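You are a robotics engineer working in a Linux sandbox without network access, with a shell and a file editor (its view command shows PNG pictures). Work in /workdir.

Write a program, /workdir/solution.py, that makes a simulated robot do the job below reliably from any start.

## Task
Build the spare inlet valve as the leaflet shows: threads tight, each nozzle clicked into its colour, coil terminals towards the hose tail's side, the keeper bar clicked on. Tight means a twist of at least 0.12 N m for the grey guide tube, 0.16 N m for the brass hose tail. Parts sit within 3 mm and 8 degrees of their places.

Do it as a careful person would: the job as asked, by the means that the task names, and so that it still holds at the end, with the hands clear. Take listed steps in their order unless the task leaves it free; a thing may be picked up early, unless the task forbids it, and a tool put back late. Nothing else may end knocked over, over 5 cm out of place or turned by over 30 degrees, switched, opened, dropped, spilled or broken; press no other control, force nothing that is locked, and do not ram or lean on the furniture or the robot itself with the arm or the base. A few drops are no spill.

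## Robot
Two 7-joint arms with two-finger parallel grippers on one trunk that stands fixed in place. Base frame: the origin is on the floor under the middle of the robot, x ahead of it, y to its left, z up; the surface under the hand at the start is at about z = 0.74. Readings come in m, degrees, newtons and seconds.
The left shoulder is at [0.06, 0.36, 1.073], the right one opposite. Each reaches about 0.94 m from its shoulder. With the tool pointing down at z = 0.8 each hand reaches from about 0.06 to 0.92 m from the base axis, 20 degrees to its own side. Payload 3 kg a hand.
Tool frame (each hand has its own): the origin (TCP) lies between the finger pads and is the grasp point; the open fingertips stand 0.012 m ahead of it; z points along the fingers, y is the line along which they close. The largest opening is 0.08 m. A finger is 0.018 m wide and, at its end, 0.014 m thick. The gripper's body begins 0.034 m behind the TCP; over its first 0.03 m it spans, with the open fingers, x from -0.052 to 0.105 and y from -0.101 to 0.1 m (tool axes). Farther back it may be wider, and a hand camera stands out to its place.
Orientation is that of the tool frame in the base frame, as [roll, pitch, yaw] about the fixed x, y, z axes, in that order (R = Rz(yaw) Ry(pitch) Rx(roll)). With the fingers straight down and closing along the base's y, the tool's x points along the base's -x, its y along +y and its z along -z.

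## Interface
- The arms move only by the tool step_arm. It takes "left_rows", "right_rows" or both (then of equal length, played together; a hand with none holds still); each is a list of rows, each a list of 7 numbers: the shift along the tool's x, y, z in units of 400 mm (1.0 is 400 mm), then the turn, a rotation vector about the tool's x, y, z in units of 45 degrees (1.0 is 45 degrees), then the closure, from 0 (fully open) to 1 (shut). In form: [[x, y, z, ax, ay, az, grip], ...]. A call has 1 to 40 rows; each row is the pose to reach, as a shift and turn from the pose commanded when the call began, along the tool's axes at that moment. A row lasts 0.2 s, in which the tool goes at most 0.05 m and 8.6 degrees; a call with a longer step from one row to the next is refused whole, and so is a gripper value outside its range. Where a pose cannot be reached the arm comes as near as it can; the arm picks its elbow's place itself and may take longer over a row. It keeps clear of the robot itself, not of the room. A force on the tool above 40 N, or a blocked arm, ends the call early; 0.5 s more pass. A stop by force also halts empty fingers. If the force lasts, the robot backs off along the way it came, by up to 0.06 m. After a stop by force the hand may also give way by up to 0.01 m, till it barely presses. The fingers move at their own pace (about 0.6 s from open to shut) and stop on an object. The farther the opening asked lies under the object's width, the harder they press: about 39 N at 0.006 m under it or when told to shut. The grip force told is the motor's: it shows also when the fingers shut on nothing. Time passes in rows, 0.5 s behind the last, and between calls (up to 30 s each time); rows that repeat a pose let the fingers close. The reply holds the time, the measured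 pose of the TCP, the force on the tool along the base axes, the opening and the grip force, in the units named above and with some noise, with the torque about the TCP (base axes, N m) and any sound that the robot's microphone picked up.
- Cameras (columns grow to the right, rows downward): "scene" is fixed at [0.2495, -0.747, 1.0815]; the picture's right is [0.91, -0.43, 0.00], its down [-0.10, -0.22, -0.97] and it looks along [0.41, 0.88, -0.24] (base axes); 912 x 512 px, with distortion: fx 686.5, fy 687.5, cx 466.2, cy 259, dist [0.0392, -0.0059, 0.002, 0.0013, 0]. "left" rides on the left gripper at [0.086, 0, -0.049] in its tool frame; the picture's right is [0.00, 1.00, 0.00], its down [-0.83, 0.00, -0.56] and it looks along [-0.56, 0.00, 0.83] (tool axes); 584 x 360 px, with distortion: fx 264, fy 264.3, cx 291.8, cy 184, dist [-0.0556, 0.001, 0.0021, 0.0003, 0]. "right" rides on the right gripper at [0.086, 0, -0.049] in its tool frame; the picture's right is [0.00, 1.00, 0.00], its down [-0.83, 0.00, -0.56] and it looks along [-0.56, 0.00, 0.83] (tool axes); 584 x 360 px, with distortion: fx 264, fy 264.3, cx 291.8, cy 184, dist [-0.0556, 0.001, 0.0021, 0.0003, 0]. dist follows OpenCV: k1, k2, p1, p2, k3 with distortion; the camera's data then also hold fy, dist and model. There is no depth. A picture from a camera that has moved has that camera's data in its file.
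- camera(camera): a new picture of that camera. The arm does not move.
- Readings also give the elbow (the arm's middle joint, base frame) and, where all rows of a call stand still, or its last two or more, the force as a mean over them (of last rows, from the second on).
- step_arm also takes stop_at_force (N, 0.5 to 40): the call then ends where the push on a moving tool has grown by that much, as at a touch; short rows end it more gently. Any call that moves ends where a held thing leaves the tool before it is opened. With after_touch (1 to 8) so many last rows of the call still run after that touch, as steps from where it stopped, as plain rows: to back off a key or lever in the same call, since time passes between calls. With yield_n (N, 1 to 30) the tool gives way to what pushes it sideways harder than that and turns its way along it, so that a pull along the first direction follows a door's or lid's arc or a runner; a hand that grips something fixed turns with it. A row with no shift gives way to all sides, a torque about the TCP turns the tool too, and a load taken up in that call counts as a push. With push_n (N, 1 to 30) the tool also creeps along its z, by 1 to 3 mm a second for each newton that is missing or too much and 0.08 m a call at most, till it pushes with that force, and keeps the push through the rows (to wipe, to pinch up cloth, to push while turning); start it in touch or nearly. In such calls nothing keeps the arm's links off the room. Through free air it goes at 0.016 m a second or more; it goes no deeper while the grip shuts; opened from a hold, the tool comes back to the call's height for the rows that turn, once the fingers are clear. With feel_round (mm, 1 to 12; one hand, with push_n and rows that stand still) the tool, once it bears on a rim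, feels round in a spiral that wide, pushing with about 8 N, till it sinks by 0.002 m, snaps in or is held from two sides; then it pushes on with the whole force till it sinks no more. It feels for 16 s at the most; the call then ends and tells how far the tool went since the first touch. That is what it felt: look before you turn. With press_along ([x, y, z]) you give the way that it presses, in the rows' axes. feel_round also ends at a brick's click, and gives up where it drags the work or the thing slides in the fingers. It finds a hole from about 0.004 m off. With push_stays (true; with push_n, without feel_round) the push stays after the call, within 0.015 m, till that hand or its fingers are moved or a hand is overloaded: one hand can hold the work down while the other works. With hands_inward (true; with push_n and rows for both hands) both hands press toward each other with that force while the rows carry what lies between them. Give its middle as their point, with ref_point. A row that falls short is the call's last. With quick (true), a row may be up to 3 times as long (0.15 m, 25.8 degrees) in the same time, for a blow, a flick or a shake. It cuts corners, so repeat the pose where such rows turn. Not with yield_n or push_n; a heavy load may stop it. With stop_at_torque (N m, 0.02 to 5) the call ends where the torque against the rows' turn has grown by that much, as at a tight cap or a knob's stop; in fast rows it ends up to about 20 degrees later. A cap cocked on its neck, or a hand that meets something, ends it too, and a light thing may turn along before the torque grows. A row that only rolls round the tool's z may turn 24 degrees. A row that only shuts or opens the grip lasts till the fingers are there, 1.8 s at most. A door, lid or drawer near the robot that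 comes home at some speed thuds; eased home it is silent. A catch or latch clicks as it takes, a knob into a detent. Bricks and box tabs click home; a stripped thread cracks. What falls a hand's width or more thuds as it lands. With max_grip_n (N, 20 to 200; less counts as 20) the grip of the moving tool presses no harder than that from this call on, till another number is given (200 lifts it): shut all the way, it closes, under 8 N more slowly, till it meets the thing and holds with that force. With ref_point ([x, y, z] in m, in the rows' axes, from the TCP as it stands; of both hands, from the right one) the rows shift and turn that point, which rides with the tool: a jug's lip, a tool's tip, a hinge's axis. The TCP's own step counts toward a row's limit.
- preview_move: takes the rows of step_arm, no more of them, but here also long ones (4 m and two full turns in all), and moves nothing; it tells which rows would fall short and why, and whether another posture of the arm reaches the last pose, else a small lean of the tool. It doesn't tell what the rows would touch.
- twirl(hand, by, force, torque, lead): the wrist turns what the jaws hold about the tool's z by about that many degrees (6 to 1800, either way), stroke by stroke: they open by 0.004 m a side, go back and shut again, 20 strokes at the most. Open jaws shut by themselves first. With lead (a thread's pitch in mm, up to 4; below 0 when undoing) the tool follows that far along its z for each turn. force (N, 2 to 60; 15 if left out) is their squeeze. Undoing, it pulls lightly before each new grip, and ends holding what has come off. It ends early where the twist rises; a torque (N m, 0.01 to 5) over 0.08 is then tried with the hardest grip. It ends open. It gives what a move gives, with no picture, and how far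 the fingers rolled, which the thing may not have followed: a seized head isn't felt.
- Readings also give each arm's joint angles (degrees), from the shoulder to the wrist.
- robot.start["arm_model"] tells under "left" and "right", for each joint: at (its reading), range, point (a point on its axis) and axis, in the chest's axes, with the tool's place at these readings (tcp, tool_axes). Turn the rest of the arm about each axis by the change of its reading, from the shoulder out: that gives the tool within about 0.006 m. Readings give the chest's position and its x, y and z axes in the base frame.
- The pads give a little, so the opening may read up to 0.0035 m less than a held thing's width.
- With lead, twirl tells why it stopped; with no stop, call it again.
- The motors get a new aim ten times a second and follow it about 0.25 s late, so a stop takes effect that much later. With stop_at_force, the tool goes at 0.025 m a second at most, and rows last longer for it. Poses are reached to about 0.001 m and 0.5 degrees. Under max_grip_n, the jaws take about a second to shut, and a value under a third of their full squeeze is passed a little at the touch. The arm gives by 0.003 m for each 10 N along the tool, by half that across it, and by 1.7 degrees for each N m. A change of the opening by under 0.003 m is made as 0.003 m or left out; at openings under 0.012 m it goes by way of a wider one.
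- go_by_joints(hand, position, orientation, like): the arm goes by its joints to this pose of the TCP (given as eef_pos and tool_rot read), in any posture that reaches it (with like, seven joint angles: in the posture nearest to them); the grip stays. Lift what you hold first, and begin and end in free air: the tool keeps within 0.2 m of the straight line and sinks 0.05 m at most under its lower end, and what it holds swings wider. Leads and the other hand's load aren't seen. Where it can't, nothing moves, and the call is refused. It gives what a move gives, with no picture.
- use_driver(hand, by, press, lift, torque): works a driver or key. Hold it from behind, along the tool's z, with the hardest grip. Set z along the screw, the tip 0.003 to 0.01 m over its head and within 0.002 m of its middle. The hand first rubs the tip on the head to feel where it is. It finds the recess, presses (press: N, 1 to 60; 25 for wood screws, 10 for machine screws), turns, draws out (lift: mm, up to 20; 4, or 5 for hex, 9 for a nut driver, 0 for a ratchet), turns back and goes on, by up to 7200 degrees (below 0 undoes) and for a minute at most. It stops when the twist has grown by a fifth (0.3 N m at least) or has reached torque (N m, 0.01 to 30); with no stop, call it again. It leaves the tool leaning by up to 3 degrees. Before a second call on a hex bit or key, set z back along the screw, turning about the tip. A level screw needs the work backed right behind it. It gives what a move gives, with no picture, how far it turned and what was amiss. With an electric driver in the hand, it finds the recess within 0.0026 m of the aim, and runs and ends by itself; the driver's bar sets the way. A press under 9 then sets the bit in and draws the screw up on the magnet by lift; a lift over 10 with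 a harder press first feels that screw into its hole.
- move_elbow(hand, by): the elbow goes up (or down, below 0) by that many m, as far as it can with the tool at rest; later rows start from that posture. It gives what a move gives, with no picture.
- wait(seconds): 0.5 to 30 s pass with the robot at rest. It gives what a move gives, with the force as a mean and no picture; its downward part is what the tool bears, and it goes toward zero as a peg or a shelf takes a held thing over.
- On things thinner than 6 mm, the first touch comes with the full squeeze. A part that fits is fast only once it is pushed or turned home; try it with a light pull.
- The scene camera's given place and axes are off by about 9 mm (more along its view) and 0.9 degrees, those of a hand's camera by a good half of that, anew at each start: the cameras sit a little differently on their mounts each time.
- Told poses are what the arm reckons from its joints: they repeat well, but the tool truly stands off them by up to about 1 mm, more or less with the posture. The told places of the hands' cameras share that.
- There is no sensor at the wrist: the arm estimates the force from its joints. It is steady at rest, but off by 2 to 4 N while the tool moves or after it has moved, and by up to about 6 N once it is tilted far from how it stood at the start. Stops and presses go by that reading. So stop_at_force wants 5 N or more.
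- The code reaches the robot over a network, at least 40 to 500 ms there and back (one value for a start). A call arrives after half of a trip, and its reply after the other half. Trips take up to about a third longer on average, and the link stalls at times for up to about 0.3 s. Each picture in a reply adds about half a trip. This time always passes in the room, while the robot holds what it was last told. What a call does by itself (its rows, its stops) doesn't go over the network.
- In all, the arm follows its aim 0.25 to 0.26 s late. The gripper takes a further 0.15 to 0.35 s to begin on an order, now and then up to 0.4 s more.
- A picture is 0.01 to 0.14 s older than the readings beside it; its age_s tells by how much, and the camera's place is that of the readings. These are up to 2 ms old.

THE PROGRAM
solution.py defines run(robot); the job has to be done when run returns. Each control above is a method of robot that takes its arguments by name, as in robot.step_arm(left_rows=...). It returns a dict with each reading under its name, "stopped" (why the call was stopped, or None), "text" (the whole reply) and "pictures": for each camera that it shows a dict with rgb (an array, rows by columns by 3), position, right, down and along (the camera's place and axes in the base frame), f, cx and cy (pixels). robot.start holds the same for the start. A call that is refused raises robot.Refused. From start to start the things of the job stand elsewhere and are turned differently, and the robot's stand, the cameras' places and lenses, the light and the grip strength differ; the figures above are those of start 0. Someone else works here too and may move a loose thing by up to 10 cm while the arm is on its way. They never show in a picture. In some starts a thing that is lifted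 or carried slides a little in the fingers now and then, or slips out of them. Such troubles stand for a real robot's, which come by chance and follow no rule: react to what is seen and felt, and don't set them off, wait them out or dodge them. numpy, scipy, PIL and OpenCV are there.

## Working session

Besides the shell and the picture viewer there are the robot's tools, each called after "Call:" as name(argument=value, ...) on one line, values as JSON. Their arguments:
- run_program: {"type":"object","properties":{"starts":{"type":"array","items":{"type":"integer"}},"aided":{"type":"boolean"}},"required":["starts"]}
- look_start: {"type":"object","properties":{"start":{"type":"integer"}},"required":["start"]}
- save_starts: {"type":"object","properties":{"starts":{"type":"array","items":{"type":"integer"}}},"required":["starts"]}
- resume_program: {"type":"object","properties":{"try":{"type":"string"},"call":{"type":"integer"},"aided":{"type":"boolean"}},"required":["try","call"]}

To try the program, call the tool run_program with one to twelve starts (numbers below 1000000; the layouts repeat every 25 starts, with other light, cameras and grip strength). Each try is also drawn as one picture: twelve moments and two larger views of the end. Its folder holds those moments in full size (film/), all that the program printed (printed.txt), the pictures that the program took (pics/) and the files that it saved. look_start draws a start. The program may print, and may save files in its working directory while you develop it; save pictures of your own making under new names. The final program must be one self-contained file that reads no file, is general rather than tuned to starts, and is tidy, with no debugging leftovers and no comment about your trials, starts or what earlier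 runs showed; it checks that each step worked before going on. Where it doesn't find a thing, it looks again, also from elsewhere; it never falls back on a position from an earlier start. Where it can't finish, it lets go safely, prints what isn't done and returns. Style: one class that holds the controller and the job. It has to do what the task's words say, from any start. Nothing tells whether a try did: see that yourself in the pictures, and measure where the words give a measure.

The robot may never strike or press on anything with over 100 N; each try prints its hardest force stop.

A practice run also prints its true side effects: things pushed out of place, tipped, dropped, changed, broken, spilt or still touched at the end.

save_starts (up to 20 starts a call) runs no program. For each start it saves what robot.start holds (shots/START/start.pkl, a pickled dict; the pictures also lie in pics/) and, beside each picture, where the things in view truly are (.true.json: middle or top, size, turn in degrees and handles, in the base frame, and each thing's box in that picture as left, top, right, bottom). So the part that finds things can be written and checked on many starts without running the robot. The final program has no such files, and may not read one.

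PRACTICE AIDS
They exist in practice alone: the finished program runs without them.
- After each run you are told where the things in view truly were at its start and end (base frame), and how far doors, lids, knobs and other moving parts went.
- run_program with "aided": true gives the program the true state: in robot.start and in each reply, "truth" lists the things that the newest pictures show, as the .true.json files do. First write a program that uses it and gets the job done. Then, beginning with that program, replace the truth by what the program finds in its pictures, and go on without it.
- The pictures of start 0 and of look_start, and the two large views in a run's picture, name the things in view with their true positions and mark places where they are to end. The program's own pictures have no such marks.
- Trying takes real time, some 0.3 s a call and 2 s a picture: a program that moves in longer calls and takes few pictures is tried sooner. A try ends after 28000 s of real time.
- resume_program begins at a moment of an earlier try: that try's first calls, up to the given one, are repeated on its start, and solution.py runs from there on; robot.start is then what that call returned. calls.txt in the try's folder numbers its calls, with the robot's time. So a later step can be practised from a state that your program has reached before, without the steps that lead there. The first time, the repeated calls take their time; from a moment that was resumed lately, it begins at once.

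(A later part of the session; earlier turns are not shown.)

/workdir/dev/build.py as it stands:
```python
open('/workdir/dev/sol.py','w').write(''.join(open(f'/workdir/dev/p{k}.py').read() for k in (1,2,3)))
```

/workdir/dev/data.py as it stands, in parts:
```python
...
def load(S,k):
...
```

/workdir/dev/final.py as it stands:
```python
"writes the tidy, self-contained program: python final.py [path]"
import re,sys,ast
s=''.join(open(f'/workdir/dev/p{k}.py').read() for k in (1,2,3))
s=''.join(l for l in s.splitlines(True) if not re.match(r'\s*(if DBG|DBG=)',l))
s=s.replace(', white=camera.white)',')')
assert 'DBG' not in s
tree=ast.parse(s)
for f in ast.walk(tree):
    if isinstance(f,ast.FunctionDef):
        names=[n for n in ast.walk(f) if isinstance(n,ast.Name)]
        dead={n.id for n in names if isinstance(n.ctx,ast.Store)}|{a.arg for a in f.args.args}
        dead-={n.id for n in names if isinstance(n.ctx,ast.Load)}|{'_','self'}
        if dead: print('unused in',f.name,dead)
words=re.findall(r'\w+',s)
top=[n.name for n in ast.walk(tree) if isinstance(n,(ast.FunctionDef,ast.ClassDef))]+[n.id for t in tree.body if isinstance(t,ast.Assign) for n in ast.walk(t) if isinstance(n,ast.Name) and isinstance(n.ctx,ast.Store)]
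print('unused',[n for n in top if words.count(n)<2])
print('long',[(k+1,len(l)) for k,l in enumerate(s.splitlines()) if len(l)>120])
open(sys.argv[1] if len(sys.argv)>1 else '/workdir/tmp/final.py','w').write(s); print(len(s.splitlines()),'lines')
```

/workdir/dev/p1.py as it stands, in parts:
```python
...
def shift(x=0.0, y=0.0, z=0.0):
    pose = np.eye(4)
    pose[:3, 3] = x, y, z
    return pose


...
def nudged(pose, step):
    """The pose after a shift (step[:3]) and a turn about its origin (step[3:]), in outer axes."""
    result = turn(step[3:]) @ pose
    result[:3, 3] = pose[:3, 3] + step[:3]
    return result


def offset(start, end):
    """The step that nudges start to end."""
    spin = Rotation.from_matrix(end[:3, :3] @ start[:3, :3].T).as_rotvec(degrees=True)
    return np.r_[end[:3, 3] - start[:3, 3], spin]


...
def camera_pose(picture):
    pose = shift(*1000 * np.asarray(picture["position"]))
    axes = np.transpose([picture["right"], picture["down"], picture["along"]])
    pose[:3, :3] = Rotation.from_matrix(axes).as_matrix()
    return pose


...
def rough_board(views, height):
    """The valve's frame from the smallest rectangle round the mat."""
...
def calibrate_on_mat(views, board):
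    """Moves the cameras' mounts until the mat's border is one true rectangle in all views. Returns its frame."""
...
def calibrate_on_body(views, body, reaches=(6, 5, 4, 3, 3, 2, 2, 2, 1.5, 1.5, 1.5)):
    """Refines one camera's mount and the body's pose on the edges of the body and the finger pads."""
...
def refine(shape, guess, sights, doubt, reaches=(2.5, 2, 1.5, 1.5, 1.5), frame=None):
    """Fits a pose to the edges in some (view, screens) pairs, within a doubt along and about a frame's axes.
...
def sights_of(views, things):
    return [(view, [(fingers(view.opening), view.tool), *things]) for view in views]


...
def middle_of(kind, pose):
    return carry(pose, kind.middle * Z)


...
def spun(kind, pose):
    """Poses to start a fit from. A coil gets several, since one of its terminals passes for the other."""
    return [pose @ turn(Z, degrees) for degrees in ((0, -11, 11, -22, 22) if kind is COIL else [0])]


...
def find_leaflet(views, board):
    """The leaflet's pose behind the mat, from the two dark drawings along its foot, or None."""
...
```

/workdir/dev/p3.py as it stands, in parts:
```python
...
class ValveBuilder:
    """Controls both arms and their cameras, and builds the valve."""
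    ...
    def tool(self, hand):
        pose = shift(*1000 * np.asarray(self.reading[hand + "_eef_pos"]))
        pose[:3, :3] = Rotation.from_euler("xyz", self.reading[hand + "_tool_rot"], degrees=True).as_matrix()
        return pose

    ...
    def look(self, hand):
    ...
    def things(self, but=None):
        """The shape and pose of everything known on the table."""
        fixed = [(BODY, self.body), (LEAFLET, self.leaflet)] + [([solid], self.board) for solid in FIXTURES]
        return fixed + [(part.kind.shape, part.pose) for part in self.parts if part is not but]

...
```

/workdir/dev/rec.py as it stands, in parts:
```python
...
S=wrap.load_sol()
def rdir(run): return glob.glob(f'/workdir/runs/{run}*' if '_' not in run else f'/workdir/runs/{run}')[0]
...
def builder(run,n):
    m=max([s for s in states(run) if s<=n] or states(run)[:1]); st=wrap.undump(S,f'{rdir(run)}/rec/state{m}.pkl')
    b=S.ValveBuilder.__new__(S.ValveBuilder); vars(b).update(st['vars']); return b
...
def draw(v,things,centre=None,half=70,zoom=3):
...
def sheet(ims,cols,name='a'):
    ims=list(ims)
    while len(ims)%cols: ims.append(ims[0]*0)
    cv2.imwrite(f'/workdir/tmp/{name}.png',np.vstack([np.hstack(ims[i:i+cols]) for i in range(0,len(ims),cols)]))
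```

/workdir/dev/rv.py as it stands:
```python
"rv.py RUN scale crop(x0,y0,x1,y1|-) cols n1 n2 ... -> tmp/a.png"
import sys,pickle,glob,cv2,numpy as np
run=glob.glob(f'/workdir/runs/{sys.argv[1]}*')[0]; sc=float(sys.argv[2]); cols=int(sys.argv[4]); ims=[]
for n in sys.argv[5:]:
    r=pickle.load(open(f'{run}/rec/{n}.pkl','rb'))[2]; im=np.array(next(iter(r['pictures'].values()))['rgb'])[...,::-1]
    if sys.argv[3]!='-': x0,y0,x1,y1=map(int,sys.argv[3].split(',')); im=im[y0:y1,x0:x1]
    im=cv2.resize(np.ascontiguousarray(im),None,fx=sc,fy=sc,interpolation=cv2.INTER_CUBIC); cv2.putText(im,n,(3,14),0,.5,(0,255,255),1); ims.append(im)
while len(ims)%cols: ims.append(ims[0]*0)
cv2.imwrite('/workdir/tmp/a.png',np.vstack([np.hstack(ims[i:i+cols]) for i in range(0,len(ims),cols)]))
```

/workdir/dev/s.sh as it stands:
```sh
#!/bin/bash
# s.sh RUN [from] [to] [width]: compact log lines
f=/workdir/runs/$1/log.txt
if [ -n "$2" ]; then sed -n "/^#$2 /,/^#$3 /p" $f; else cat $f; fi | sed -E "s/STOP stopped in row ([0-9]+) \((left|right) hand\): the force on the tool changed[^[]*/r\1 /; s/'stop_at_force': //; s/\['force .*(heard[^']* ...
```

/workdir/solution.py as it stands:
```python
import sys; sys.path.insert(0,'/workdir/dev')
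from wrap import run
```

View /workdir/runs/027_start57/film.png

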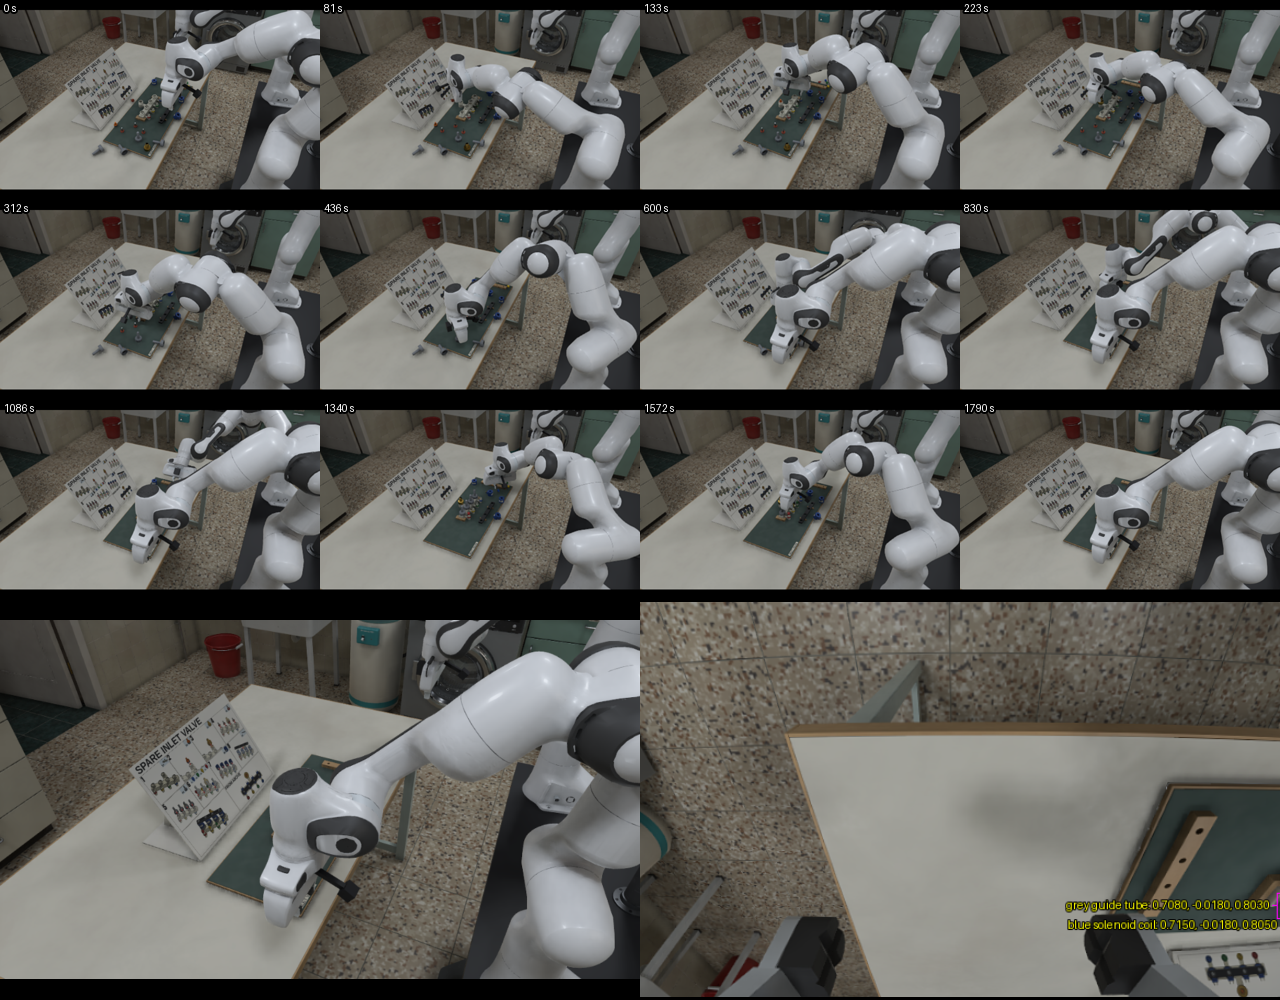

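```bash
cd /workdir; dev/s.sh 027_start57 | tail -14; c=$(grep -E "^#[0-9]+ .*cam (left|right)" runs/027_start57/log.txt | tail -2 | sed -E 's/^#([0-9]+).*/\1/'); echo $c; python dev/rv.py 027_start57 1 - 2 $c; grep -n -B14 "Mishap" runs/027_start57/log.txt | cut -c1-170 | sed -E "s/([a-z_]+>)+([a-z_]+)/\2/" | head -40
```

```text
click True 1.15
#777 t1773 grip R[1] 707.8,60.4,832.1 F0,2,1 w29.3/0
#778 t1775 follow R[6] 682.6,61.0,878.8 F1,2,-0 w79.8/0
#779 look cam right
#780 t1779 follow R[14] 663.5,80.3,879.3 F1,2,-1 w79.8/0
#781 look cam right
#782 t1782 follow R[12] 683.1,81.0,879.1 F0,2,-1 w79.8/0
#783 look cam right
review body [ 0.1  -0.07  0.15] 0.4
keep [-0.14  0.02  0.93  0.06  0.17  0.19] 0.78 0.5 []
#784 t1785 feel R[7] 682.7,80.6,913.9 F1,2,-2 w79.8/0 {20}
#785 t1790 follow R[22] 479.7,-469.8,959.7 F2,2,-1 w79.8/0
The valve is built.
end 785 1789.8 2870.55
781 783
532-#422 t971 press L[1] 669.5,137.7,803.4 F-1,4,21 Tz-0.35 w12.9/31
533-#423 t972 press L[1] 669.5,137.7,803.3 F3,4,22 Tz-0.37 w12.9/31
534-#424 t973 press L[1] 670.3,137.4,802.7 F3,3,24 Tz-0.32 w12.9/31
535-#425 t974 press L[1] 670.1,137.4,802.7 F8,1,25 Tz-0.38 w12.9/31
536-#426 t975 press L[1] 670.0,137.5,802.7 F9,2,26 Tz-0.36 w12.9/31
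537-#427 t975 press L[1] 670.0,137.6,802.5 F9,1,29 Tz-0.40 w12.9/31
538-#428 t977 press L[5] 670.0,137.6,802.7 F4,1,4 Tz-0.25 w12.9/31
539-click False 4.66
540-#429 look cam left
541-#430 t979 feel L[4] 669.8,138.0,807.2 F1,2,1 Tz-0.23 w12.9/31 {'stop_at_force': 18}
542-#431 look cam left
543-#432 t980 feel L[3] 669.9,137.7,802.8 F2,1,4 Tz-0.32 w12.9/31 {'stop_at_force': 10}
544-caught 4.5 0.0
545-#433 t982 follow L[6] 669.4,137.7,824.6 F3,1,1 Tz-0.21 w12.9/31
546:Mishap: the red nozzle did not go into its seat.
--
699-#552 t1246 press L[1] 670.2,-17.6,803.0 F0,5,21 Tz-0.20 w12.9/31
700-#553 t1247 press L[1] 670.2,-17.6,803.0 F2,4,21 Tz-0.09 w12.9/31
701-#554 t1248 press L[1] 670.1,-17.6,803.0 F3,5,24 Tz-0.10 w12.9/31
702-#555 t1249 press L[1] 670.1,-17.6,802.9 F4,6,26 Tz-0.12 w12.9/31
703-#556 t1250 press L[1] 670.3,-17.4,801.9 F7,6,25 Tz-0.16 w12.9/31
704-#557 t1250 press L[1] 670.3,-17.1,801.4 F11,5,27 Tz-0.25 w12.9/31
705-#558 t1252 press L[5] 670.6,-17.0,801.5 F1,2,4 Tz-0.28 w12.9/31
706-click False 3.46
707-#559 look cam left
708-#560 t1254 feel L[4] 670.7,-16.8,807.1 F1,1,2 Tz-0.36 w12.9/32 {'stop_at_force': 18}
709-#561 look cam left
710-#562 t1255 feel L[3] 670.8,-16.9,801.0 F1,1,2 Tz-0.21 w12.9/32 {'stop_at_force': 10}
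711-caught 5.6 0.0
712-#563 t1257 follow L[6] 670.5,-16.9,825.5 F0,2,1 Tz-0.28 w12.9/31
713:Mishap: the blue nozzle did not go into its seat.
```

View /workdir/tmp/a.png

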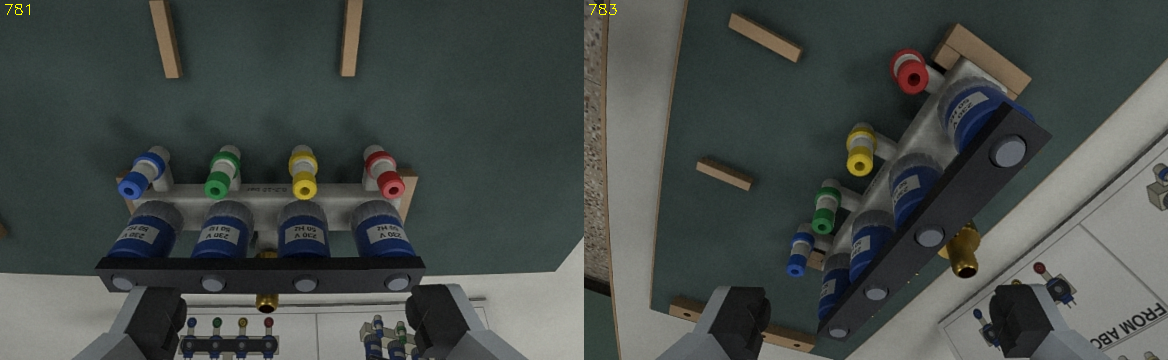

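```bash
cd /workdir; grep -l crack runs/02*/log.txt; for k in 1 2 3; do cp dev/p$k.py dev/p$k.027; done; cp solution.py dev/stub.py; python dev/final.py /workdir/solution.py; python -c "
import ast;s=open('solution.py').read();ast.parse(s)
import re;print(re.findall(r'open\(|import \w+|DBG|truth',s))"; python -c "import solution; print(solution.run)"; grep -n "#" solution.py | head -20
```

```text
unused ['__init__']
long []
1799 lines
['import contextlib', 'import itertools', 'import Counter', 'import SimpleNamespace', 'import cv2', 'import numpy', 'import inv', 'import least_squares', 'import KDTree', 'import Rotation']
<function run at 0x7fd785f131a0>
24:# ---------------------------------------------------------------- poses
74:# ---------------------------------------------------------------- shapes
237:# ---------------------------------------------------------------- pictures
795:# ---------------------------------------------------------------- reach and room
1008:# ---------------------------------------------------------------- the job
1048:    # ------------------------------------------------------------ arms
1144:    # ------------------------------------------------------------ seeing
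1311:    # ------------------------------------------------------------ planning
1453:    # ------------------------------------------------------------ handling
```

Call:
run_program(starts=[18,19,20,21,22,23,24])

```text
start 18: the program ran to its end; ended at 1606 s after 676 calls; force stops 0; side effects: none; picture: runs/028_start18/film.png
truly, at the start (base frame, m): diaphragm plunger middle [0.558, 0.249, 0.764], turned 8.0 degrees; blue solenoid coil middle [0.583, -0.082, 0.766], turned -19.0 degrees; diaphragm plunger middle [0.518, 0.098, 0.747], turned 74.0 degrees; blue solenoid coil middle [0.796, -0.129, 0.766], turned 94.0 degrees; diaphragm plunger middle [0.846, 0.31, 0.747], turned -102.0 degrees; blue solenoid coil middle [0.842, 0.111, 0.754], turned -89.0 degrees; diaphragm plunger middle [0.811, 0.177, 0.764], turned -105.0 degrees; blue solenoid coil middle [0.637, -0.094, 0.766], turned -3.0 degrees; orange inlet strainer middle [0.773, 0.307, 0.765], turned 63.0 degrees; grey guide tube middle [0.556, 0.31, 0.764], turned 157.0 degrees; red flow nozzle middle [0.715, -0.215, 0.747], turned -34.0 degrees; grey guide tube middle [0.639, 0.377, 0.764], turned 118.0 degrees; yellow flow nozzle middle [0.668, -0.243, 0.747], turned -71.0 degrees; grey guide tube middle [0.708, 0.345, 0.779], turned -90.0 degrees; green flow nozzle middle [0.708, -0.243, 0.747], turned -15.0 degrees; grey guide tube middle [0.852, 0.386, 0.753], turned -25.0 degrees
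truly, at the end (base frame, m): blue solenoid coil middle [0.716, 0.135, 0.805], turned -88.0 degrees; blue solenoid coil middle [0.715, 0.083, 0.805], turned -91.0 degrees; blue solenoid coil middle [0.715, 0.032, 0.805], turned -89.0 degrees; blue solenoid coil middle [0.716, 0.188, 0.805], turned -89.0 degrees; grey guide tube middle [0.708, 0.135, 0.803], turned 30.0 degrees; red flow nozzle middle [0.669, 0.187, 0.787], turned -88.0 degrees; grey guide tube middle [0.708, 0.031, 0.803], turned 20.0 degrees; yellow flow nozzle middle [0.669, 0.135, 0.787], turned 44.0 degrees; grey guide tube middle [0.709, 0.187, 0.803], turned -150.0 degrees; green flow nozzle middle [0.668, 0.083, 0.786], turned -2.0 degrees; grey guide tube middle [0.708, 0.083, 0.803], turned -167.0 degrees; blue flow nozzle middle [0.668, 0.031, 0.786], turned 26.0 degrees; brass hose tail middle [0.76, 0.109, 0.794], turned 73.0 degrees; black keeper bar middle [0.708, 0.109, 0.825], turned -90.0 degrees
Mishap: the yellow nozzle is not where it was.
The valve is built.

start 19: the program ran to its end; ended at 1737 s after 641 calls; force stops 0; side effects: none; picture: runs/028_start19/film.png
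truly, at the start (base frame, m): diaphragm plunger middle [0.455, 0.109, 0.764], turned -75.0 degrees; blue solenoid coil middle [0.43, -0.115, 0.761], turned -11.0 degrees; diaphragm plunger middle [0.705, -0.085, 0.764], turned -165.0 degrees; blue solenoid coil middle [0.55, -0.205, 0.766], turned -90.0 degrees; diaphragm plunger middle [0.574, 0.281, 0.754], turned -76.0 degrees; blue solenoid coil middle [0.687, -0.288, 0.766], turned -84.0 degrees; diaphragm plunger middle [0.749, 0.024, 0.747], turned -67.0 degrees; blue solenoid coil middle [0.687, -0.223, 0.766], turned -8.0 degrees; orange inlet strainer middle [0.413, 0.183, 0.749], turned -90.0 degrees; grey guide tube middle [0.526, 0.17, 0.764], turned -64.0 degrees; red flow nozzle middle [0.639, -0.338, 0.758], turned 113.0 degrees; grey guide tube middle [0.662, 0.337, 0.753], turned 12.0 degrees; yellow flow nozzle middle [0.504, -0.394, 0.747], turned -54.0 degrees; grey guide tube middle [0.608, 0.195, 0.779], turned -90.0 degrees; green flow nozzle middle [0.453, -0.373, 0.747], turned -172.0 degrees; grey guide tube middle [0.73, 0.255, 0.753], turned -4.0 degrees
truly, at the end (base frame, m): blue solenoid coil middle [0.615, -0.118, 0.805], turned -90.0 degrees; blue solenoid coil middle [0.614, 0.038, 0.805], turned -91.0 degrees; blue solenoid coil middle [0.615, -0.065, 0.805], turned -90.0 degrees; blue solenoid coil middle [0.615, -0.014, 0.805], turned -91.0 degrees; grey guide tube middle [0.608, -0.066, 0.803], turned 60.0 degrees; red flow nozzle middle [0.568, 0.038, 0.787], turned -34.0 degrees; grey guide tube middle [0.608, -0.014, 0.803], turned -42.0 degrees; yellow flow nozzle middle [0.568, -0.014, 0.786], turned 0.0 degrees; grey guide tube middle [0.608, 0.038, 0.803],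 turned -90.0 degrees; green flow nozzle middle [0.568, -0.066, 0.787], turned -3.0 degrees; grey guide tube middle [0.608, -0.118, 0.803], turned 149.0 degrees; blue flow nozzle middle [0.568, -0.118, 0.786], turned 12.0 degrees; brass hose tail middle [0.66, -0.04, 0.794], turned -144.0 degrees; black keeper bar middle [0.608, -0.04, 0.825], turned -90.0 degrees
Mishap: the coil slipped in the right hand.
The valve is built.

start 20: the program ran to its end; ended at 1438 s after 612 calls; force stops 0; side effects: none; picture: runs/028_start20/film.png
truly, at the start (base frame, m): diaphragm plunger middle [0.604, 0.064, 0.764], turned 121.0 degrees; blue solenoid coil middle [0.865, -0.11, 0.766], turned -98.0 degrees; diaphragm plunger middle [0.86, 0.188, 0.764], turned -42.0 degrees; blue solenoid coil middle [0.7, -0.155, 0.766], turned -90.0 degrees; diaphragm plunger middle [0.567, -0.087, 0.747], turned -95.0 degrees; blue solenoid coil middle [0.752, -0.22, 0.766], turned 163.0 degrees; diaphragm plunger middle [0.662, 0.196, 0.764], turned -149.0 degrees; blue solenoid coil middle [0.853, -0.216, 0.766], turned 4.0 degrees; orange inlet strainer middle [0.808, 0.166, 0.765], turned 166.0 degrees; grey guide tube middle [0.605, 0.168, 0.764], turned 145.0 degrees; red flow nozzle middle [0.633, -0.318, 0.75], turned -67.0 degrees; grey guide tube middle [0.698, 0.245, 0.779], turned -90.0 degrees; yellow flow nozzle middle [0.695, -0.294, 0.758], turned 7.0 degrees; grey guide tube middle [0.758, 0.245, 0.779], turned -90.0 degrees; green flow nozzle middle [0.796, -0.327, 0.747], turned 147.0 degrees; grey guide tube middle [0.846, 0.319, 0.758], turned -68.0 degrees
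truly, at the end (base frame, m): blue solenoid coil middle [0.765, 0.087, 0.805], turned -89.0 degrees; blue solenoid coil middle [0.764, -0.017, 0.805], turned -91.0 degrees; blue solenoid coil middle [0.765, 0.035, 0.805], turned -91.0 degrees; blue solenoid coil middle [0.765, -0.068, 0.805], turned -89.0 degrees; grey guide tube middle [0.758, -0.016, 0.803], turned -16.0 degrees; red flow nozzle middle [0.718, 0.088, 0.786], turned -37.0 degrees; grey guide tube middle [0.758, 0.088, 0.803], turned -75.0 degrees; yellow flow nozzle middle [0.718, 0.036, 0.787], turned 9.0 degrees; grey guide tube middle [0.758, 0.036, 0.803], turned -120.0 degrees; green flow nozzle middle [0.718, -0.016, 0.786], turned 15.0 degrees; grey guide tube middle [0.758, -0.068, 0.803], turned 30.0 degrees; blue flow nozzle middle [0.718, -0.068, 0.786], turned -15.0 degrees; brass hose tail middle [0.81, 0.01, 0.794], turned -141.0 degrees; black keeper bar middle [0.758, 0.01, 0.825], turned -90.0 degrees
The valve is built.

start 21: the program ran to its end; ended at 1461 s after 592 calls; force stops 0; side effects: none; picture: runs/028_start21/film.png
truly, at the start (base frame, m): diaphragm plunger middle [0.837, 0.236, 0.747], turned -134.0 degrees; blue solenoid coil middle [0.529, 0.058, 0.762], turned -121.0 degrees; diaphragm plunger middle [0.837, 0.131, 0.747], turned 132.0 degrees; blue solenoid coil middle [0.578, -0.142, 0.766], turned -150.0 degrees; diaphragm plunger middle [0.788, -0.106, 0.764], turned 107.0 degrees; blue solenoid coil middle [0.595, 0.19, 0.766], turned -103.0 degrees; diaphragm plunger middle [0.533, 0.142, 0.754], turned -74.0 degrees; blue solenoid coil middle [0.726, -0.107, 0.766], turned 112.0 degrees; orange inlet strainer middle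 [0.679, 0.231, 0.765], turned -107.0 degrees; grey guide tube middle [0.52, 0.323, 0.753], turned 178.0 degrees; red flow nozzle middle [0.784, -0.212, 0.758], turned 77.0 degrees; grey guide tube middle [0.648, 0.295, 0.779], turned -90.0 degrees; yellow flow nozzle middle [0.602, -0.273, 0.747], turned 98.0 degrees; grey guide tube middle [0.708, 0.295, 0.779], turned -90.0 degrees; green flow nozzle middle [0.543, -0.225, 0.758], turned 140.0 degrees; grey guide tube middle [0.85, 0.36, 0.753], turned 52.0 degrees
truly, at the end (base frame, m): blue solenoid coil middle [0.715, 0.033, 0.805], turned -92.0 degrees; blue solenoid coil middle [0.715, 0.138, 0.805], turned -90.0 degrees; blue solenoid coil middle [0.715, -0.018, 0.805], turned -88.0 degrees; blue solenoid coil middle [0.715, 0.086, 0.805], turned -88.0 degrees; grey guide tube middle [0.708, 0.034, 0.803], turned -133.0 degrees; red flow nozzle middle [0.668, 0.138, 0.787], turned -29.0 degrees; grey guide tube middle [0.708, 0.086, 0.803], turned -119.0 degrees; yellow flow nozzle middle [0.669, 0.086, 0.786], turned -10.0 degrees; grey guide tube middle [0.708, 0.138, 0.803], turned -90.0 degrees; green flow nozzle middle [0.669, 0.034, 0.787], turned -17.0 degrees; grey guide tube middle [0.708, -0.018, 0.803], turned 166.0 degrees; blue flow nozzle middle [0.668, -0.018, 0.786], turned 16.0 degrees; brass hose tail middle [0.76, 0.06, 0.794], turned -143.0 degrees; black keeper bar middle [0.708, 0.06, 0.825], turned -90.0 degrees
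The valve is built.

start 22: the program ran to its end; ended at 1716 s after 634 calls; force stops 0; side effects: none; picture: runs/028_start22/film.png
truly, at the start (base frame, m): diaphragm plunger middle [0.808, 0.144, 0.764], turned -85.0 degrees; blue solenoid coil middle [0.604, -0.195, 0.766], turned 167.0 degrees; diaphragm plunger middle [0.585, 0.087, 0.764], turned 20.0 degrees; blue solenoid coil middle [0.569, -0.261, 0.766], turned 4.0 degrees; diaphragm plunger middle [0.544, -0.043, 0.764], turned 104.0 degrees; blue solenoid coil middle [0.714, -0.224, 0.766], turned 60.0 degrees; diaphragm plunger middle [0.694, 0.184, 0.764], turned 96.0 degrees; blue solenoid coil middle [0.848, -0.253, 0.754], turned -117.0 degrees; orange inlet strainer middle [0.805, -0.01, 0.765], turned -31.0 degrees; grey guide tube middle [0.754, 0.183, 0.764], turned 37.0 degrees; red flow nozzle middle [0.781, -0.381, 0.747], turned 114.0 degrees; grey guide tube middle [0.648, 0.195, 0.779], turned -90.0 degrees; yellow flow nozzle middle [0.563, -0.329, 0.758], turned 38.0 degrees; grey guide tube middle [0.675, 0.251, 0.763], turned -159.0 degrees; green flow nozzle middle [0.653, -0.375, 0.75], turned -102.0 degrees; grey guide tube middle [0.712, 0.377, 0.753], turned -48.0 degrees
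truly, at the end (base frame, m): blue solenoid coil middle [0.715, 0.038, 0.805], turned -91.0 degrees; blue solenoid coil middle [0.715, -0.066, 0.805], turned -92.0 degrees; blue solenoid coil middle [0.715, -0.014, 0.805], turned -87.0 degrees; blue solenoid coil middle [0.715, -0.117, 0.805], turned -88.0 degrees; grey guide tube middle [0.708, -0.066, 0.803], turned 45.0 degrees; red flow nozzle middle [0.668, 0.038, 0.786], turned -15.0 degrees; grey guide tube middle [0.708, 0.038, 0.803], turned -90.0 degrees; yellow flow nozzle middle [0.668, -0.014, 0.786], turned 13.0 degrees; grey guide tube middle [0.708, -0.014, 0.803], turned 48.0 degrees; green flow nozzle middle [0.668, -0.066, 0.787], turned 42.0 degrees; grey guide tube middle [0.708, -0.118, 0.803], turned 32.0 degrees; blue flow nozzle middle [0.669, -0.118, 0.786], turned 25.0 degrees; brass hose tail middle [0.76, -0.04, 0.794], turned -159.0 degrees; black keeper bar middle [0.708, -0.04, 0.825], turned -90.0 degrees
The valve is built.

start 23: the program ran to its end; ended at 1810 s after 669 calls; force stops 0; side effects: none; picture: runs/028_start23/film.png
truly, at the start (base frame, m): diaphragm plunger middle [0.707, 0.221, 0.764], turned 33.0 degrees; blue solenoid coil middle [0.599, -0.155, 0.766], turned -98.0 degrees; diaphragm plunger middle [0.458, -0.068, 0.747], turned -109.0 degrees; blue solenoid coil middle [0.577, -0.078, 0.766], turned -159.0 degrees; diaphragm plunger middle [0.756, 0.17, 0.764], turned 75.0 degrees; blue solenoid coil middle [0.475, -0.195, 0.758], turned 98.0 degrees; diaphragm plunger middle [0.673, 0.279, 0.764], turned -50.0 degrees; blue solenoid coil middle [0.795, -0.006, 0.758], turned 93.0 degrees; orange inlet strainer middle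 [0.468, 0.119, 0.749], turned -85.0 degrees; grey guide tube middle [0.538, 0.295, 0.779], turned -90.0 degrees; red flow nozzle middle [0.677, -0.266, 0.747], turned 39.0 degrees; grey guide tube middle [0.598, 0.295, 0.779], turned -90.0 degrees; yellow flow nozzle middle [0.494, -0.273, 0.747], turned 118.0 degrees; grey guide tube middle [0.642, 0.352, 0.764], turned 11.0 degrees; green flow nozzle middle [0.571, -0.276, 0.747], turned -172.0 degrees; grey guide tube middle [0.785, 0.408, 0.753], turned -161.0 degrees
truly, at the end (base frame, m): blue solenoid coil middle [0.664, 0.033, 0.805], turned -89.0 degrees; blue solenoid coil middle [0.664, -0.018, 0.805], turned -88.0 degrees; blue solenoid coil middle [0.664, 0.138, 0.805], turned -90.0 degrees; blue solenoid coil middle [0.664, 0.088, 0.805], turned -74.0 degrees; grey guide tube middle [0.658, 0.138, 0.803], turned -90.0 degrees; red flow nozzle middle [0.618, 0.138, 0.786], turned 15.0 degrees; grey guide tube middle [0.658, 0.086, 0.803], turned -134.0 degrees; yellow flow nozzle middle [0.618, 0.086, 0.786], turned -17.0 degrees; grey guide tube middle [0.658, -0.018, 0.803], turned 23.0 degrees; green flow nozzle middle [0.618, 0.034, 0.786], turned -2.0 degrees; grey guide tube middle [0.658, 0.034, 0.803], turned 53.0 degrees; blue flow nozzle middle [0.618, -0.018, 0.786], turned 47.0 degrees; brass hose tail middle [0.71, 0.06, 0.794], turned -21.0 degrees; black keeper bar middle [0.658, 0.06, 0.825], turned -90.0 degrees
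Not done: {'coil': 1}.

start 24: the program ran to its end; ended at 1623 s after 660 calls; force stops 0; side effects: none; picture: runs/028_start24/film.png
truly, at the start (base frame, m): diaphragm plunger middle [0.598, -0.069, 0.764], turned 131.0 degrees; blue solenoid coil middle [0.605, -0.2, 0.766], turned 63.0 degrees; diaphragm plunger middle [0.567, 0.026, 0.747], turned 94.0 degrees; blue solenoid coil middle [0.574, -0.236, 0.754], turned 49.0 degrees; diaphragm plunger middle [0.814, 0.087, 0.764], turned 111.0 degrees; blue solenoid coil middle [0.76, -0.205, 0.766], turned -90.0 degrees; diaphragm plunger middle [0.703, 0.115, 0.764], turned 92.0 degrees; blue solenoid coil middle [0.841, -0.194, 0.766], turned -117.0 degrees; orange inlet strainer middle [0.661, 0.084, 0.765], turned 165.0 degrees; grey guide tube middle [0.799, 0.198, 0.764], turned 117.0 degrees; red flow nozzle middle [0.607, -0.337, 0.758], turned 154.0 degrees; grey guide tube middle [0.698, 0.195, 0.779], turned -90.0 degrees; yellow flow nozzle middle [0.778, -0.378, 0.747], turned -79.0 degrees; grey guide tube middle [0.734, 0.256, 0.763], turned 67.0 degrees; green flow nozzle middle [0.853, -0.304, 0.758], turned 138.0 degrees; grey guide tube middle [0.849, 0.298, 0.753], turned -29.0 degrees
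truly, at the end (base frame, m): blue solenoid coil middle [0.765, -0.014, 0.805], turned -86.0 degrees; blue solenoid coil middle [0.764, -0.118, 0.805], turned -89.0 degrees; blue solenoid coil middle [0.765, -0.066, 0.805], turned -92.0 degrees; blue solenoid coil middle [0.764, 0.038, 0.805], turned -90.0 degrees; grey guide tube middle [0.758, -0.118, 0.803], turned 37.0 degrees; red flow nozzle middle [0.718, 0.038, 0.786], turned 26.0 degrees; grey guide tube middle [0.758, 0.038, 0.803], turned -90.0 degrees; yellow flow nozzle middle [0.718, -0.014, 0.787], turned 0.0 degrees; grey guide tube middle [0.758, -0.066, 0.803], turned 33.0 degrees; green flow nozzle middle [0.718, -0.066, 0.787], turned 14.0 degrees; grey guide tube middle [0.758, -0.014, 0.803], turned -21.0 degrees; blue flow nozzle middle [0.718, -0.118, 0.787], turned -48.0 degrees; brass hose tail middle [0.81, -0.04, 0.794], turned 143.0 degrees; black keeper bar middle [0.758, -0.04, 0.825], turned -91.0 degrees
Mishap: the hose tail has swung in the left hand.
The valve is built.
```

```bash
cd /workdir; ls runs/028_start23 runs/028_start23/pics | head -20; ls runs/028_start23/pics/*.png | wc -l; sed -n '560,669p' runs/028_start23/calls.txt | cut -c1-150
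```

```text
runs/028_start23:
calls.txt
film
film.png
pics
printed.txt
solution.py

runs/028_start23/pics:
000_left.json
000_left.png
000_right.json
000_right.png
000_scene.json
000_scene.png
002_left.json
002_left.png
003_right.json
003_right.png
006_left.json
113
560 1520.0 s step_arm
561 1529.0 s step_arm
562 1532.2 s step_arm
563 1536.9 s step_arm
564 1540.0 s step_arm
565 1541.5 s step_arm
566 1545.4 s step_arm
567 1545.8 s camera
568 1549.8 s step_arm
569 1550.3 s camera
570 1556.0 s step_arm
571 1558.5 s step_arm
572 1560.5 s step_arm
573 1567.4 s step_arm
574 1571.5 s step_arm
575 1573.3 s step_arm
576 1576.7 s step_arm
577 1578.6 s step_arm
578 1580.7 s step_arm
579 1586.9 s step_arm
580 1587.2 s camera
581 1591.5 s step_arm
582 1591.8 s camera
583 1598.0 s step_arm
584 1600.3 s step_arm
585 1602.0 s step_arm
586 1609.8 s step_arm
587 1616.4 s step_arm
588 1617.9 s step_arm
589 1624.2 s step_arm
590 1624.5 s camera
591 1628.8 s step_arm
592 1629.2 s camera
593 1634.9 s step_arm
594 1637.2 s step_arm
595 1639.0 s step_arm
596 1643.1 s step_arm
597 1649.7 s step_arm
598 1651.1 s step_arm
599 1654.3 s step_arm
600 1654.7 s camera
601 1658.6 s step_arm
602 1658.9 s camera
603 1662.4 s step_arm
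604 1662.8 s camera
605 1669.1 s step_arm
606 1670.3 s step_arm
607 1672.6 s step_arm
608 1674.0 s step_arm
609 1675.4 s step_arm
610 1677.1 s step_arm
611 1678.9 s step_arm
612 1683.0 s step_arm
613 1683.3 s camera
614 1687.4 s step_arm
615 1687.8 s camera
616 1691.3 s step_arm
617 1691.6 s camera
618 1697.4 s step_arm
619 1698.7 s step_arm
620 1701.3 s step_arm
621 1703.3 s step_arm
622 1704.5 s step_arm
623 1706.1 s step_arm
624 1707.5 s step_arm
625 1712.0 s step_arm
626 1712.4 s camera
627 1716.5 s step_arm
628 1716.8 s camera
629 1720.4 s step_arm
630 1720.7 s camera
631 1726.5 s step_arm
632 1727.8 s step_arm
633 1730.0 s step_arm
634 1732.0 s step_arm
635 1733.3 s step_arm
636 1734.9 s step_arm
637 1736.3 s step_arm
638 1740.9 s step_arm
639 1741.2 s camera
640 1745.3 s step_arm
641 1745.7 s camera
642 1749.2 s step_arm
643 1749.6 s camera
644 1760.8 s step_arm
645 1761.2 s camera
646 1765.5 s step_arm
647 1765.9 s camera
648 1768.5 s step_arm
649 1770.9 s step_arm
650 1772.9 s step_arm
651 1777.2 s step_arm
652 1780.8 s step_arm
653 1781.9 s step_arm
654 1782.9 s step_arm
655 1783.9 s step_arm
656 1785.0 s step_arm
657 1786.0 s step_arm
658 1787.1 s step_arm
659 1788.2 s step_arm
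660 1789.5 s step_arm
661 1791.6 s step_arm
662 1793.7 s step_arm
663 1794.0 s camera
664 1797.9 s step_arm
665 1798.3 s camera
666 1801.8 s step_arm
667 1802.2 s camera
668 1805.2 s step_arm
669 1809.5 s step_arm
```

```bash
cd /workdir; ls runs/028_start23/pics/*.png | tail -24 | xargs -n1 basename | tr '\n' ' '; python - <<'EOF'
import cv2,glob,numpy as np
fs=sorted(glob.glob('/workdir/runs/028_start23/pics/*.png'))
ims=[]
for f in fs[-17:-5]:
    im=cv2.imread(f); cv2.putText(im,f.split('/')[-1],(5,20),0,.6,(0,255,255),1); ims.append(im)
cv2.imwrite('/workdir/tmp/a.png',np.vstack([np.hstack(ims[i:i+3]) for i in range(0,12,3)]))
EOF
```

```text
613_left.png 623_left.png 625_left.png 637_left.png 639_left.png 647_left.png 649_left.png 658_left.png 660_left.png 662_left.png 671_left.png 673_left.png 675_left.png 684_left.png 686_left.png 688_left.png 698_left.png 700_left.png 702_left.png 704_left.png 706_left.png 722_left.png 724_left.png 726_left.png 
```

View /workdir/tmp/a.png

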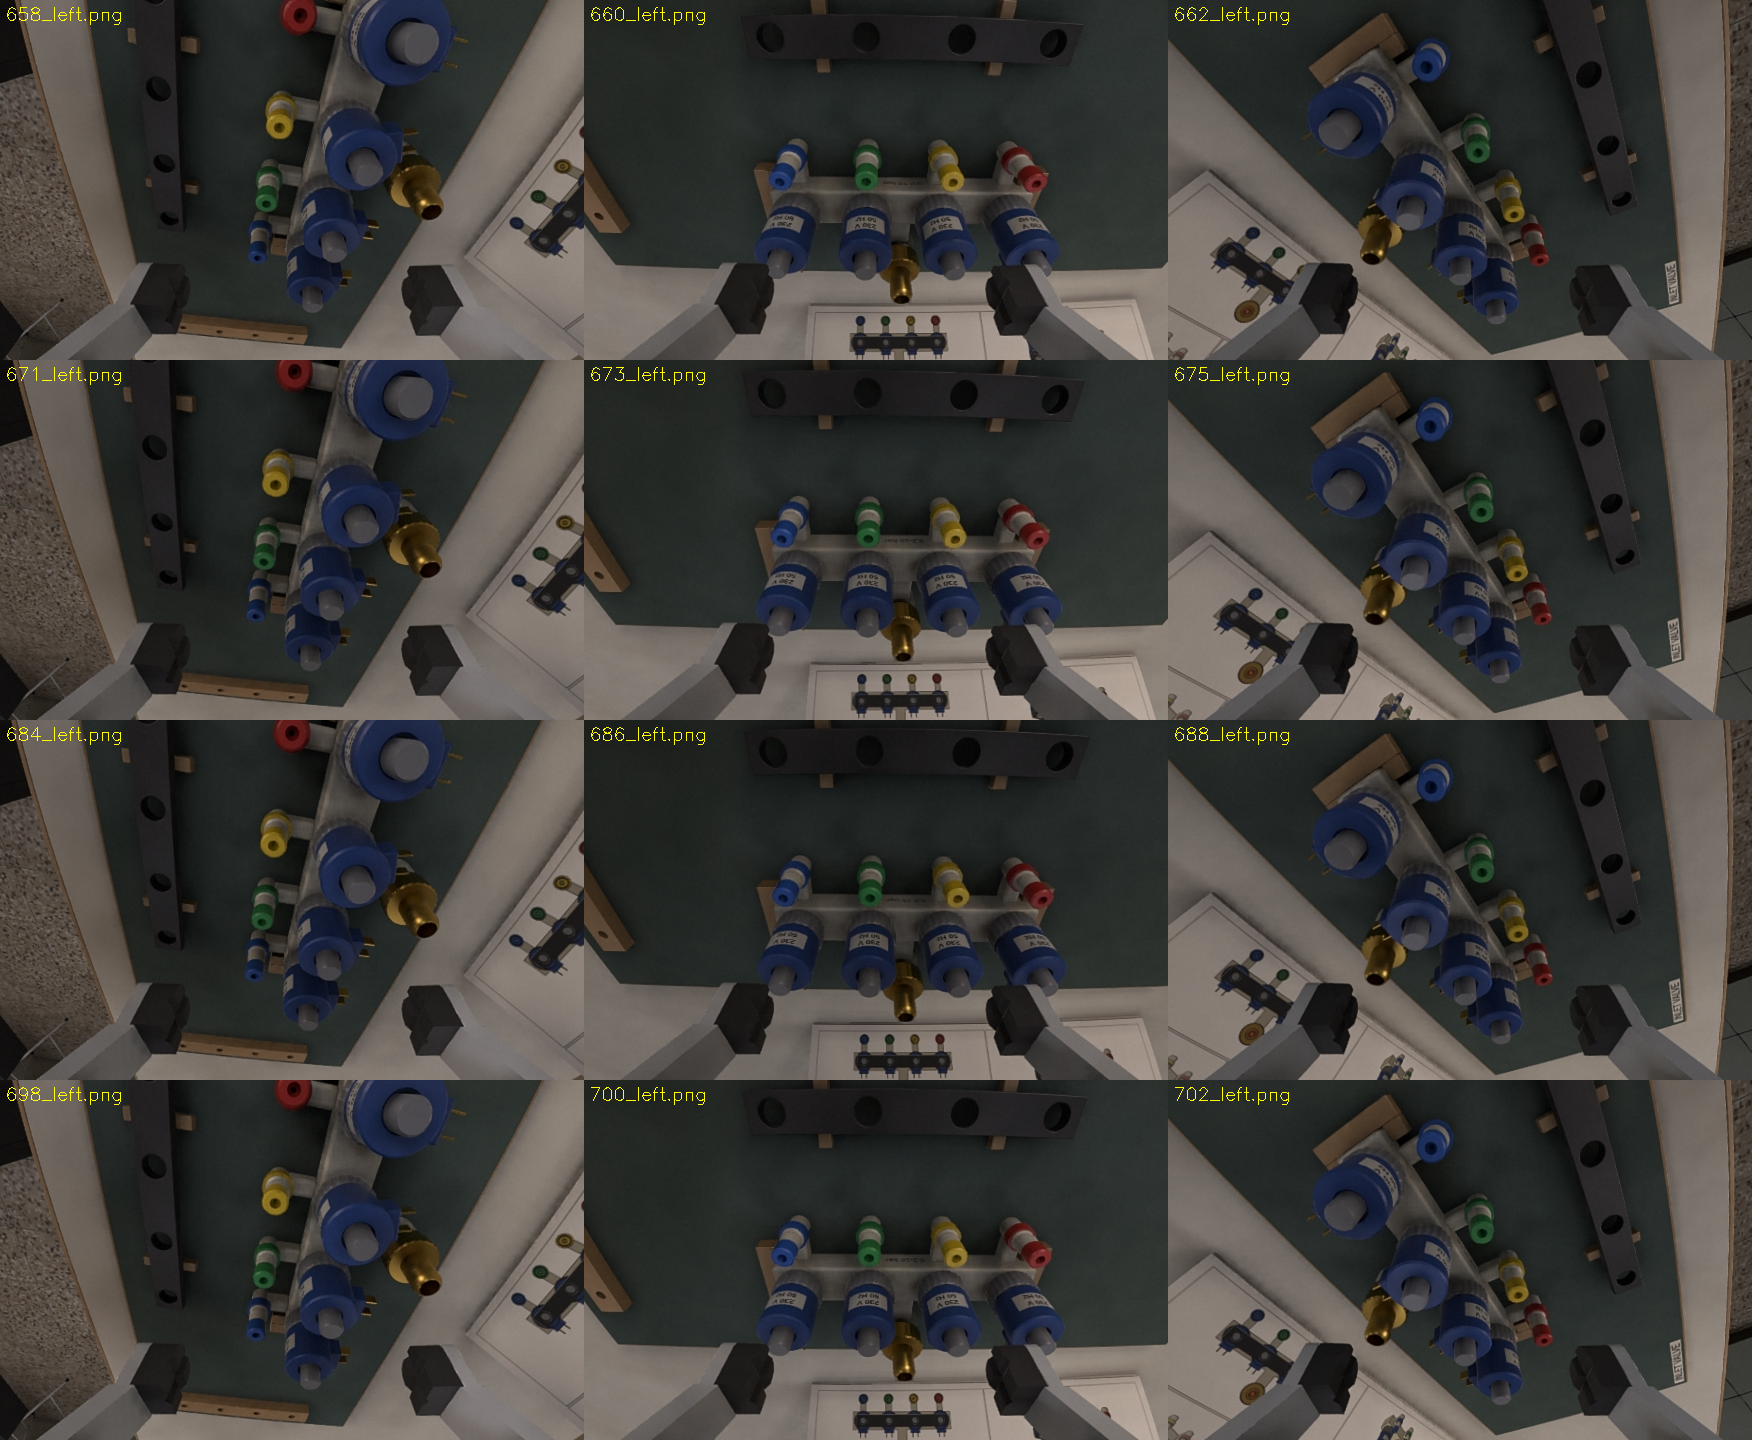

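```bash
cd /workdir/dev; cat ../runs/028_start23/pics/658_left.json | head -c 700; echo; cat > picrun.py <<'EOF'
"rebuilds views from a run's pics folder (runs of the final program have no rec/)"
from rec import *
import json
np.set_printoptions(precision=1,suppress=True,linewidth=200)
NOM=np.eye(4); NOM[:3,3]=86,0,-49
def pic(f):
    d=json.load(open(f[:-3]+'json')); d['rgb']=cv2.imread(f)[...,::-1].copy(); return d
def files(run): return [f for f in sorted(glob.glob(rdir(run)+'/pics/*.png'),key=lambda f:int(f.split('/')[-1].split('_')[0])) if not f.split('/')[-1].startswith('000')]
def fake(run):
    b=S.ValveBuilder.__new__(S.ValveBuilder); b.cameras={}; b.parts=[]; b.held=dict.fromkeys(S.SIDE); b.misses=[]
    for h in S.SIDE:
        c=S.camera_pose(pic(rdir(run)+f'/pics/000_{h}.png')); told=NOM.copy()
        told[:3,:3]=builder('027_start79',0).cameras[h].told[:3,:3]
        b.cameras[h]=S.Record(told=told,mount=told.copy(),white=None)
    vs=[pview(b,f) for f in files(run)[:14]]
    b.board=S.calibrate_on_mat(vs[:8],S.rough_board(vs[:8],751)); b.leaflet=S.find_leaflet(vs[:8],b.board); B=[]
    for h in ('right','left'):
        own=[v for v in vs if v.hand==h]; B.append(S.calibrate_on_body(own[3:7],b.board)[0])
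    b.board=b.body=S.nudged(B[0],S.offset(*B)/2); return b
def pview(b,f,opening=80):
    h=f[:-4].split('_')[-1]; p=pic(f); tool=S.camera_pose(p)@S.inv(b.cameras[h].told)
    b.tool=lambda hand:tool.copy(); b.width=lambda hand:opening
    b.robot=S.Record(camera=lambda camera:{'pictures':{h:p}}); return b.look(h)
def furnish(b,bar=False):
    b.parts=[S.Record(kind=k,pose=b.body@S.shift(x,y,z),seat=1) for ks,x,ys,z in (([S.TAIL],52,[0],23.3),([S.TUBE]*4,0,S.ROW,24.3),(S.NOZZLES,-40,S.ROW,25.5),([S.COIL]*4,0,S.ROW,39.3))+(([S.BAR],0,[0],69.5),)*bar for k,y in zip(ks,ys)]
EOF
cat > t_x.py <<'EOF'
from picrun import *
run='028_start23'; b=fake(run); print(b.body[:3,3]); furnish(b); ims=[]
for ns in ((658,660,662),(671,673,675),(684,686,688),(698,700,702)):
    vs=[pview(b,rdir(run)+f'/pics/{n}_left.png') for n in ns]
    body,sup=S.refine(S.BODY,b.body,S.sights_of(vs,b.things()[1:]),[3,3,.01,1e-3,1e-3,2]); b.body=body; furnish(b)
    print(ns,body[:3,3],round(sup,2))
    for p in b.parts[-4:]:
        sights=S.sights_of(vs,b.things(p))
        fits=[S.refine(S.COIL.shape,st,sights,[1,1,2,3,3,8],(4,3,2.5,2,1.5,1.5)) for st in S.spun(S.COIL,p.pose)]
        print('   ',' '.join('%6.1f/%.3f'%(S.offset(p.pose,f)[5],s) for f,s in fits))
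        if p is b.parts[-3]:
            f=max(fits,key=lambda f:f[1])[0]
            for v in vs: v.rgb=v.rgb*1.5
            ims+=[draw(v,[(S.COIL.shape,f)],S.middle_of(S.COIL,f),55,4) for v in vs]
sheet(ims,3)
EOF
time python t_x.py
```

```text
{"position": [0.614, 0.1454, 0.9285], "right": [0.9842, 0.1767, 0.0053], "down": [0.1431, -0.8137, 0.5633], "along": [0.1039, -0.5537, -0.8262], "f": 264.0, "cx": 291.8, "cy": 184.0, "fy": 264.3, "dist": [-0.0556, 0.001, 0.0021, 0.0003, 0], "model": "radial", "age_s": 0.021}
[657.   60.3 751.2]
(658, 660, 662) [656.8  60.  751.2] 0.41
       1.0/0.517  -14.0/0.355    3.0/0.456  -21.4/0.389   20.9/0.428
      -2.1/0.376  -11.3/0.377   14.5/0.355  -22.5/0.373   20.2/0.481
      -0.5/0.538   -6.6/0.408   10.4/0.354  -22.5/0.397   21.9/0.406
       1.8/0.528   -7.2/0.387    3.4/0.421  -21.0/0.416   21.9/0.386
(671, 673, 675) [656.9  59.9 751.2] 0.41
       0.3/0.558  -12.6/0.351    7.7/0.419  -22.2/0.403   19.6/0.485
      -0.3/0.406   -9.0/0.396   15.0/0.513  -22.9/0.395   16.6/0.451
       0.6/0.515   -7.3/0.395   11.0/0.333  -21.7/0.374   22.8/0.372
       1.6/0.539   -5.1/0.434    5.0/0.410  -21.0/0.442   21.6/0.404
(684, 686, 688) [657.   59.6 751.2] 0.41
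       0.5/0.502  -13.1/0.329    7.7/0.381  -22.1/0.384   19.6/0.423
      -0.4/0.385   -8.7/0.392   15.2/0.511  -22.5/0.369   16.5/0.493
       1.0/0.490   -7.4/0.376    8.9/0.341  -21.8/0.365   22.2/0.355
       1.8/0.510   -1.4/0.463    4.8/0.421  -20.8/0.421   21.4/0.401
(698, 700, 702) [657.1  59.6 751.2] 0.42
       0.6/0.546  -12.1/0.371    8.1/0.413  -22.5/0.386   19.9/0.475
       0.2/0.406   -8.7/0.406   15.1/0.505  -22.6/0.388   16.5/0.489
       0.7/0.518   -7.6/0.387   10.1/0.341  -21.9/0.395   21.4/0.398
       1.3/0.523   -1.6/0.454    4.5/0.445  -21.3/0.426   21.7/0.403
real	0m13.861s
user	0m14.166s
sys	0m0.239s
```

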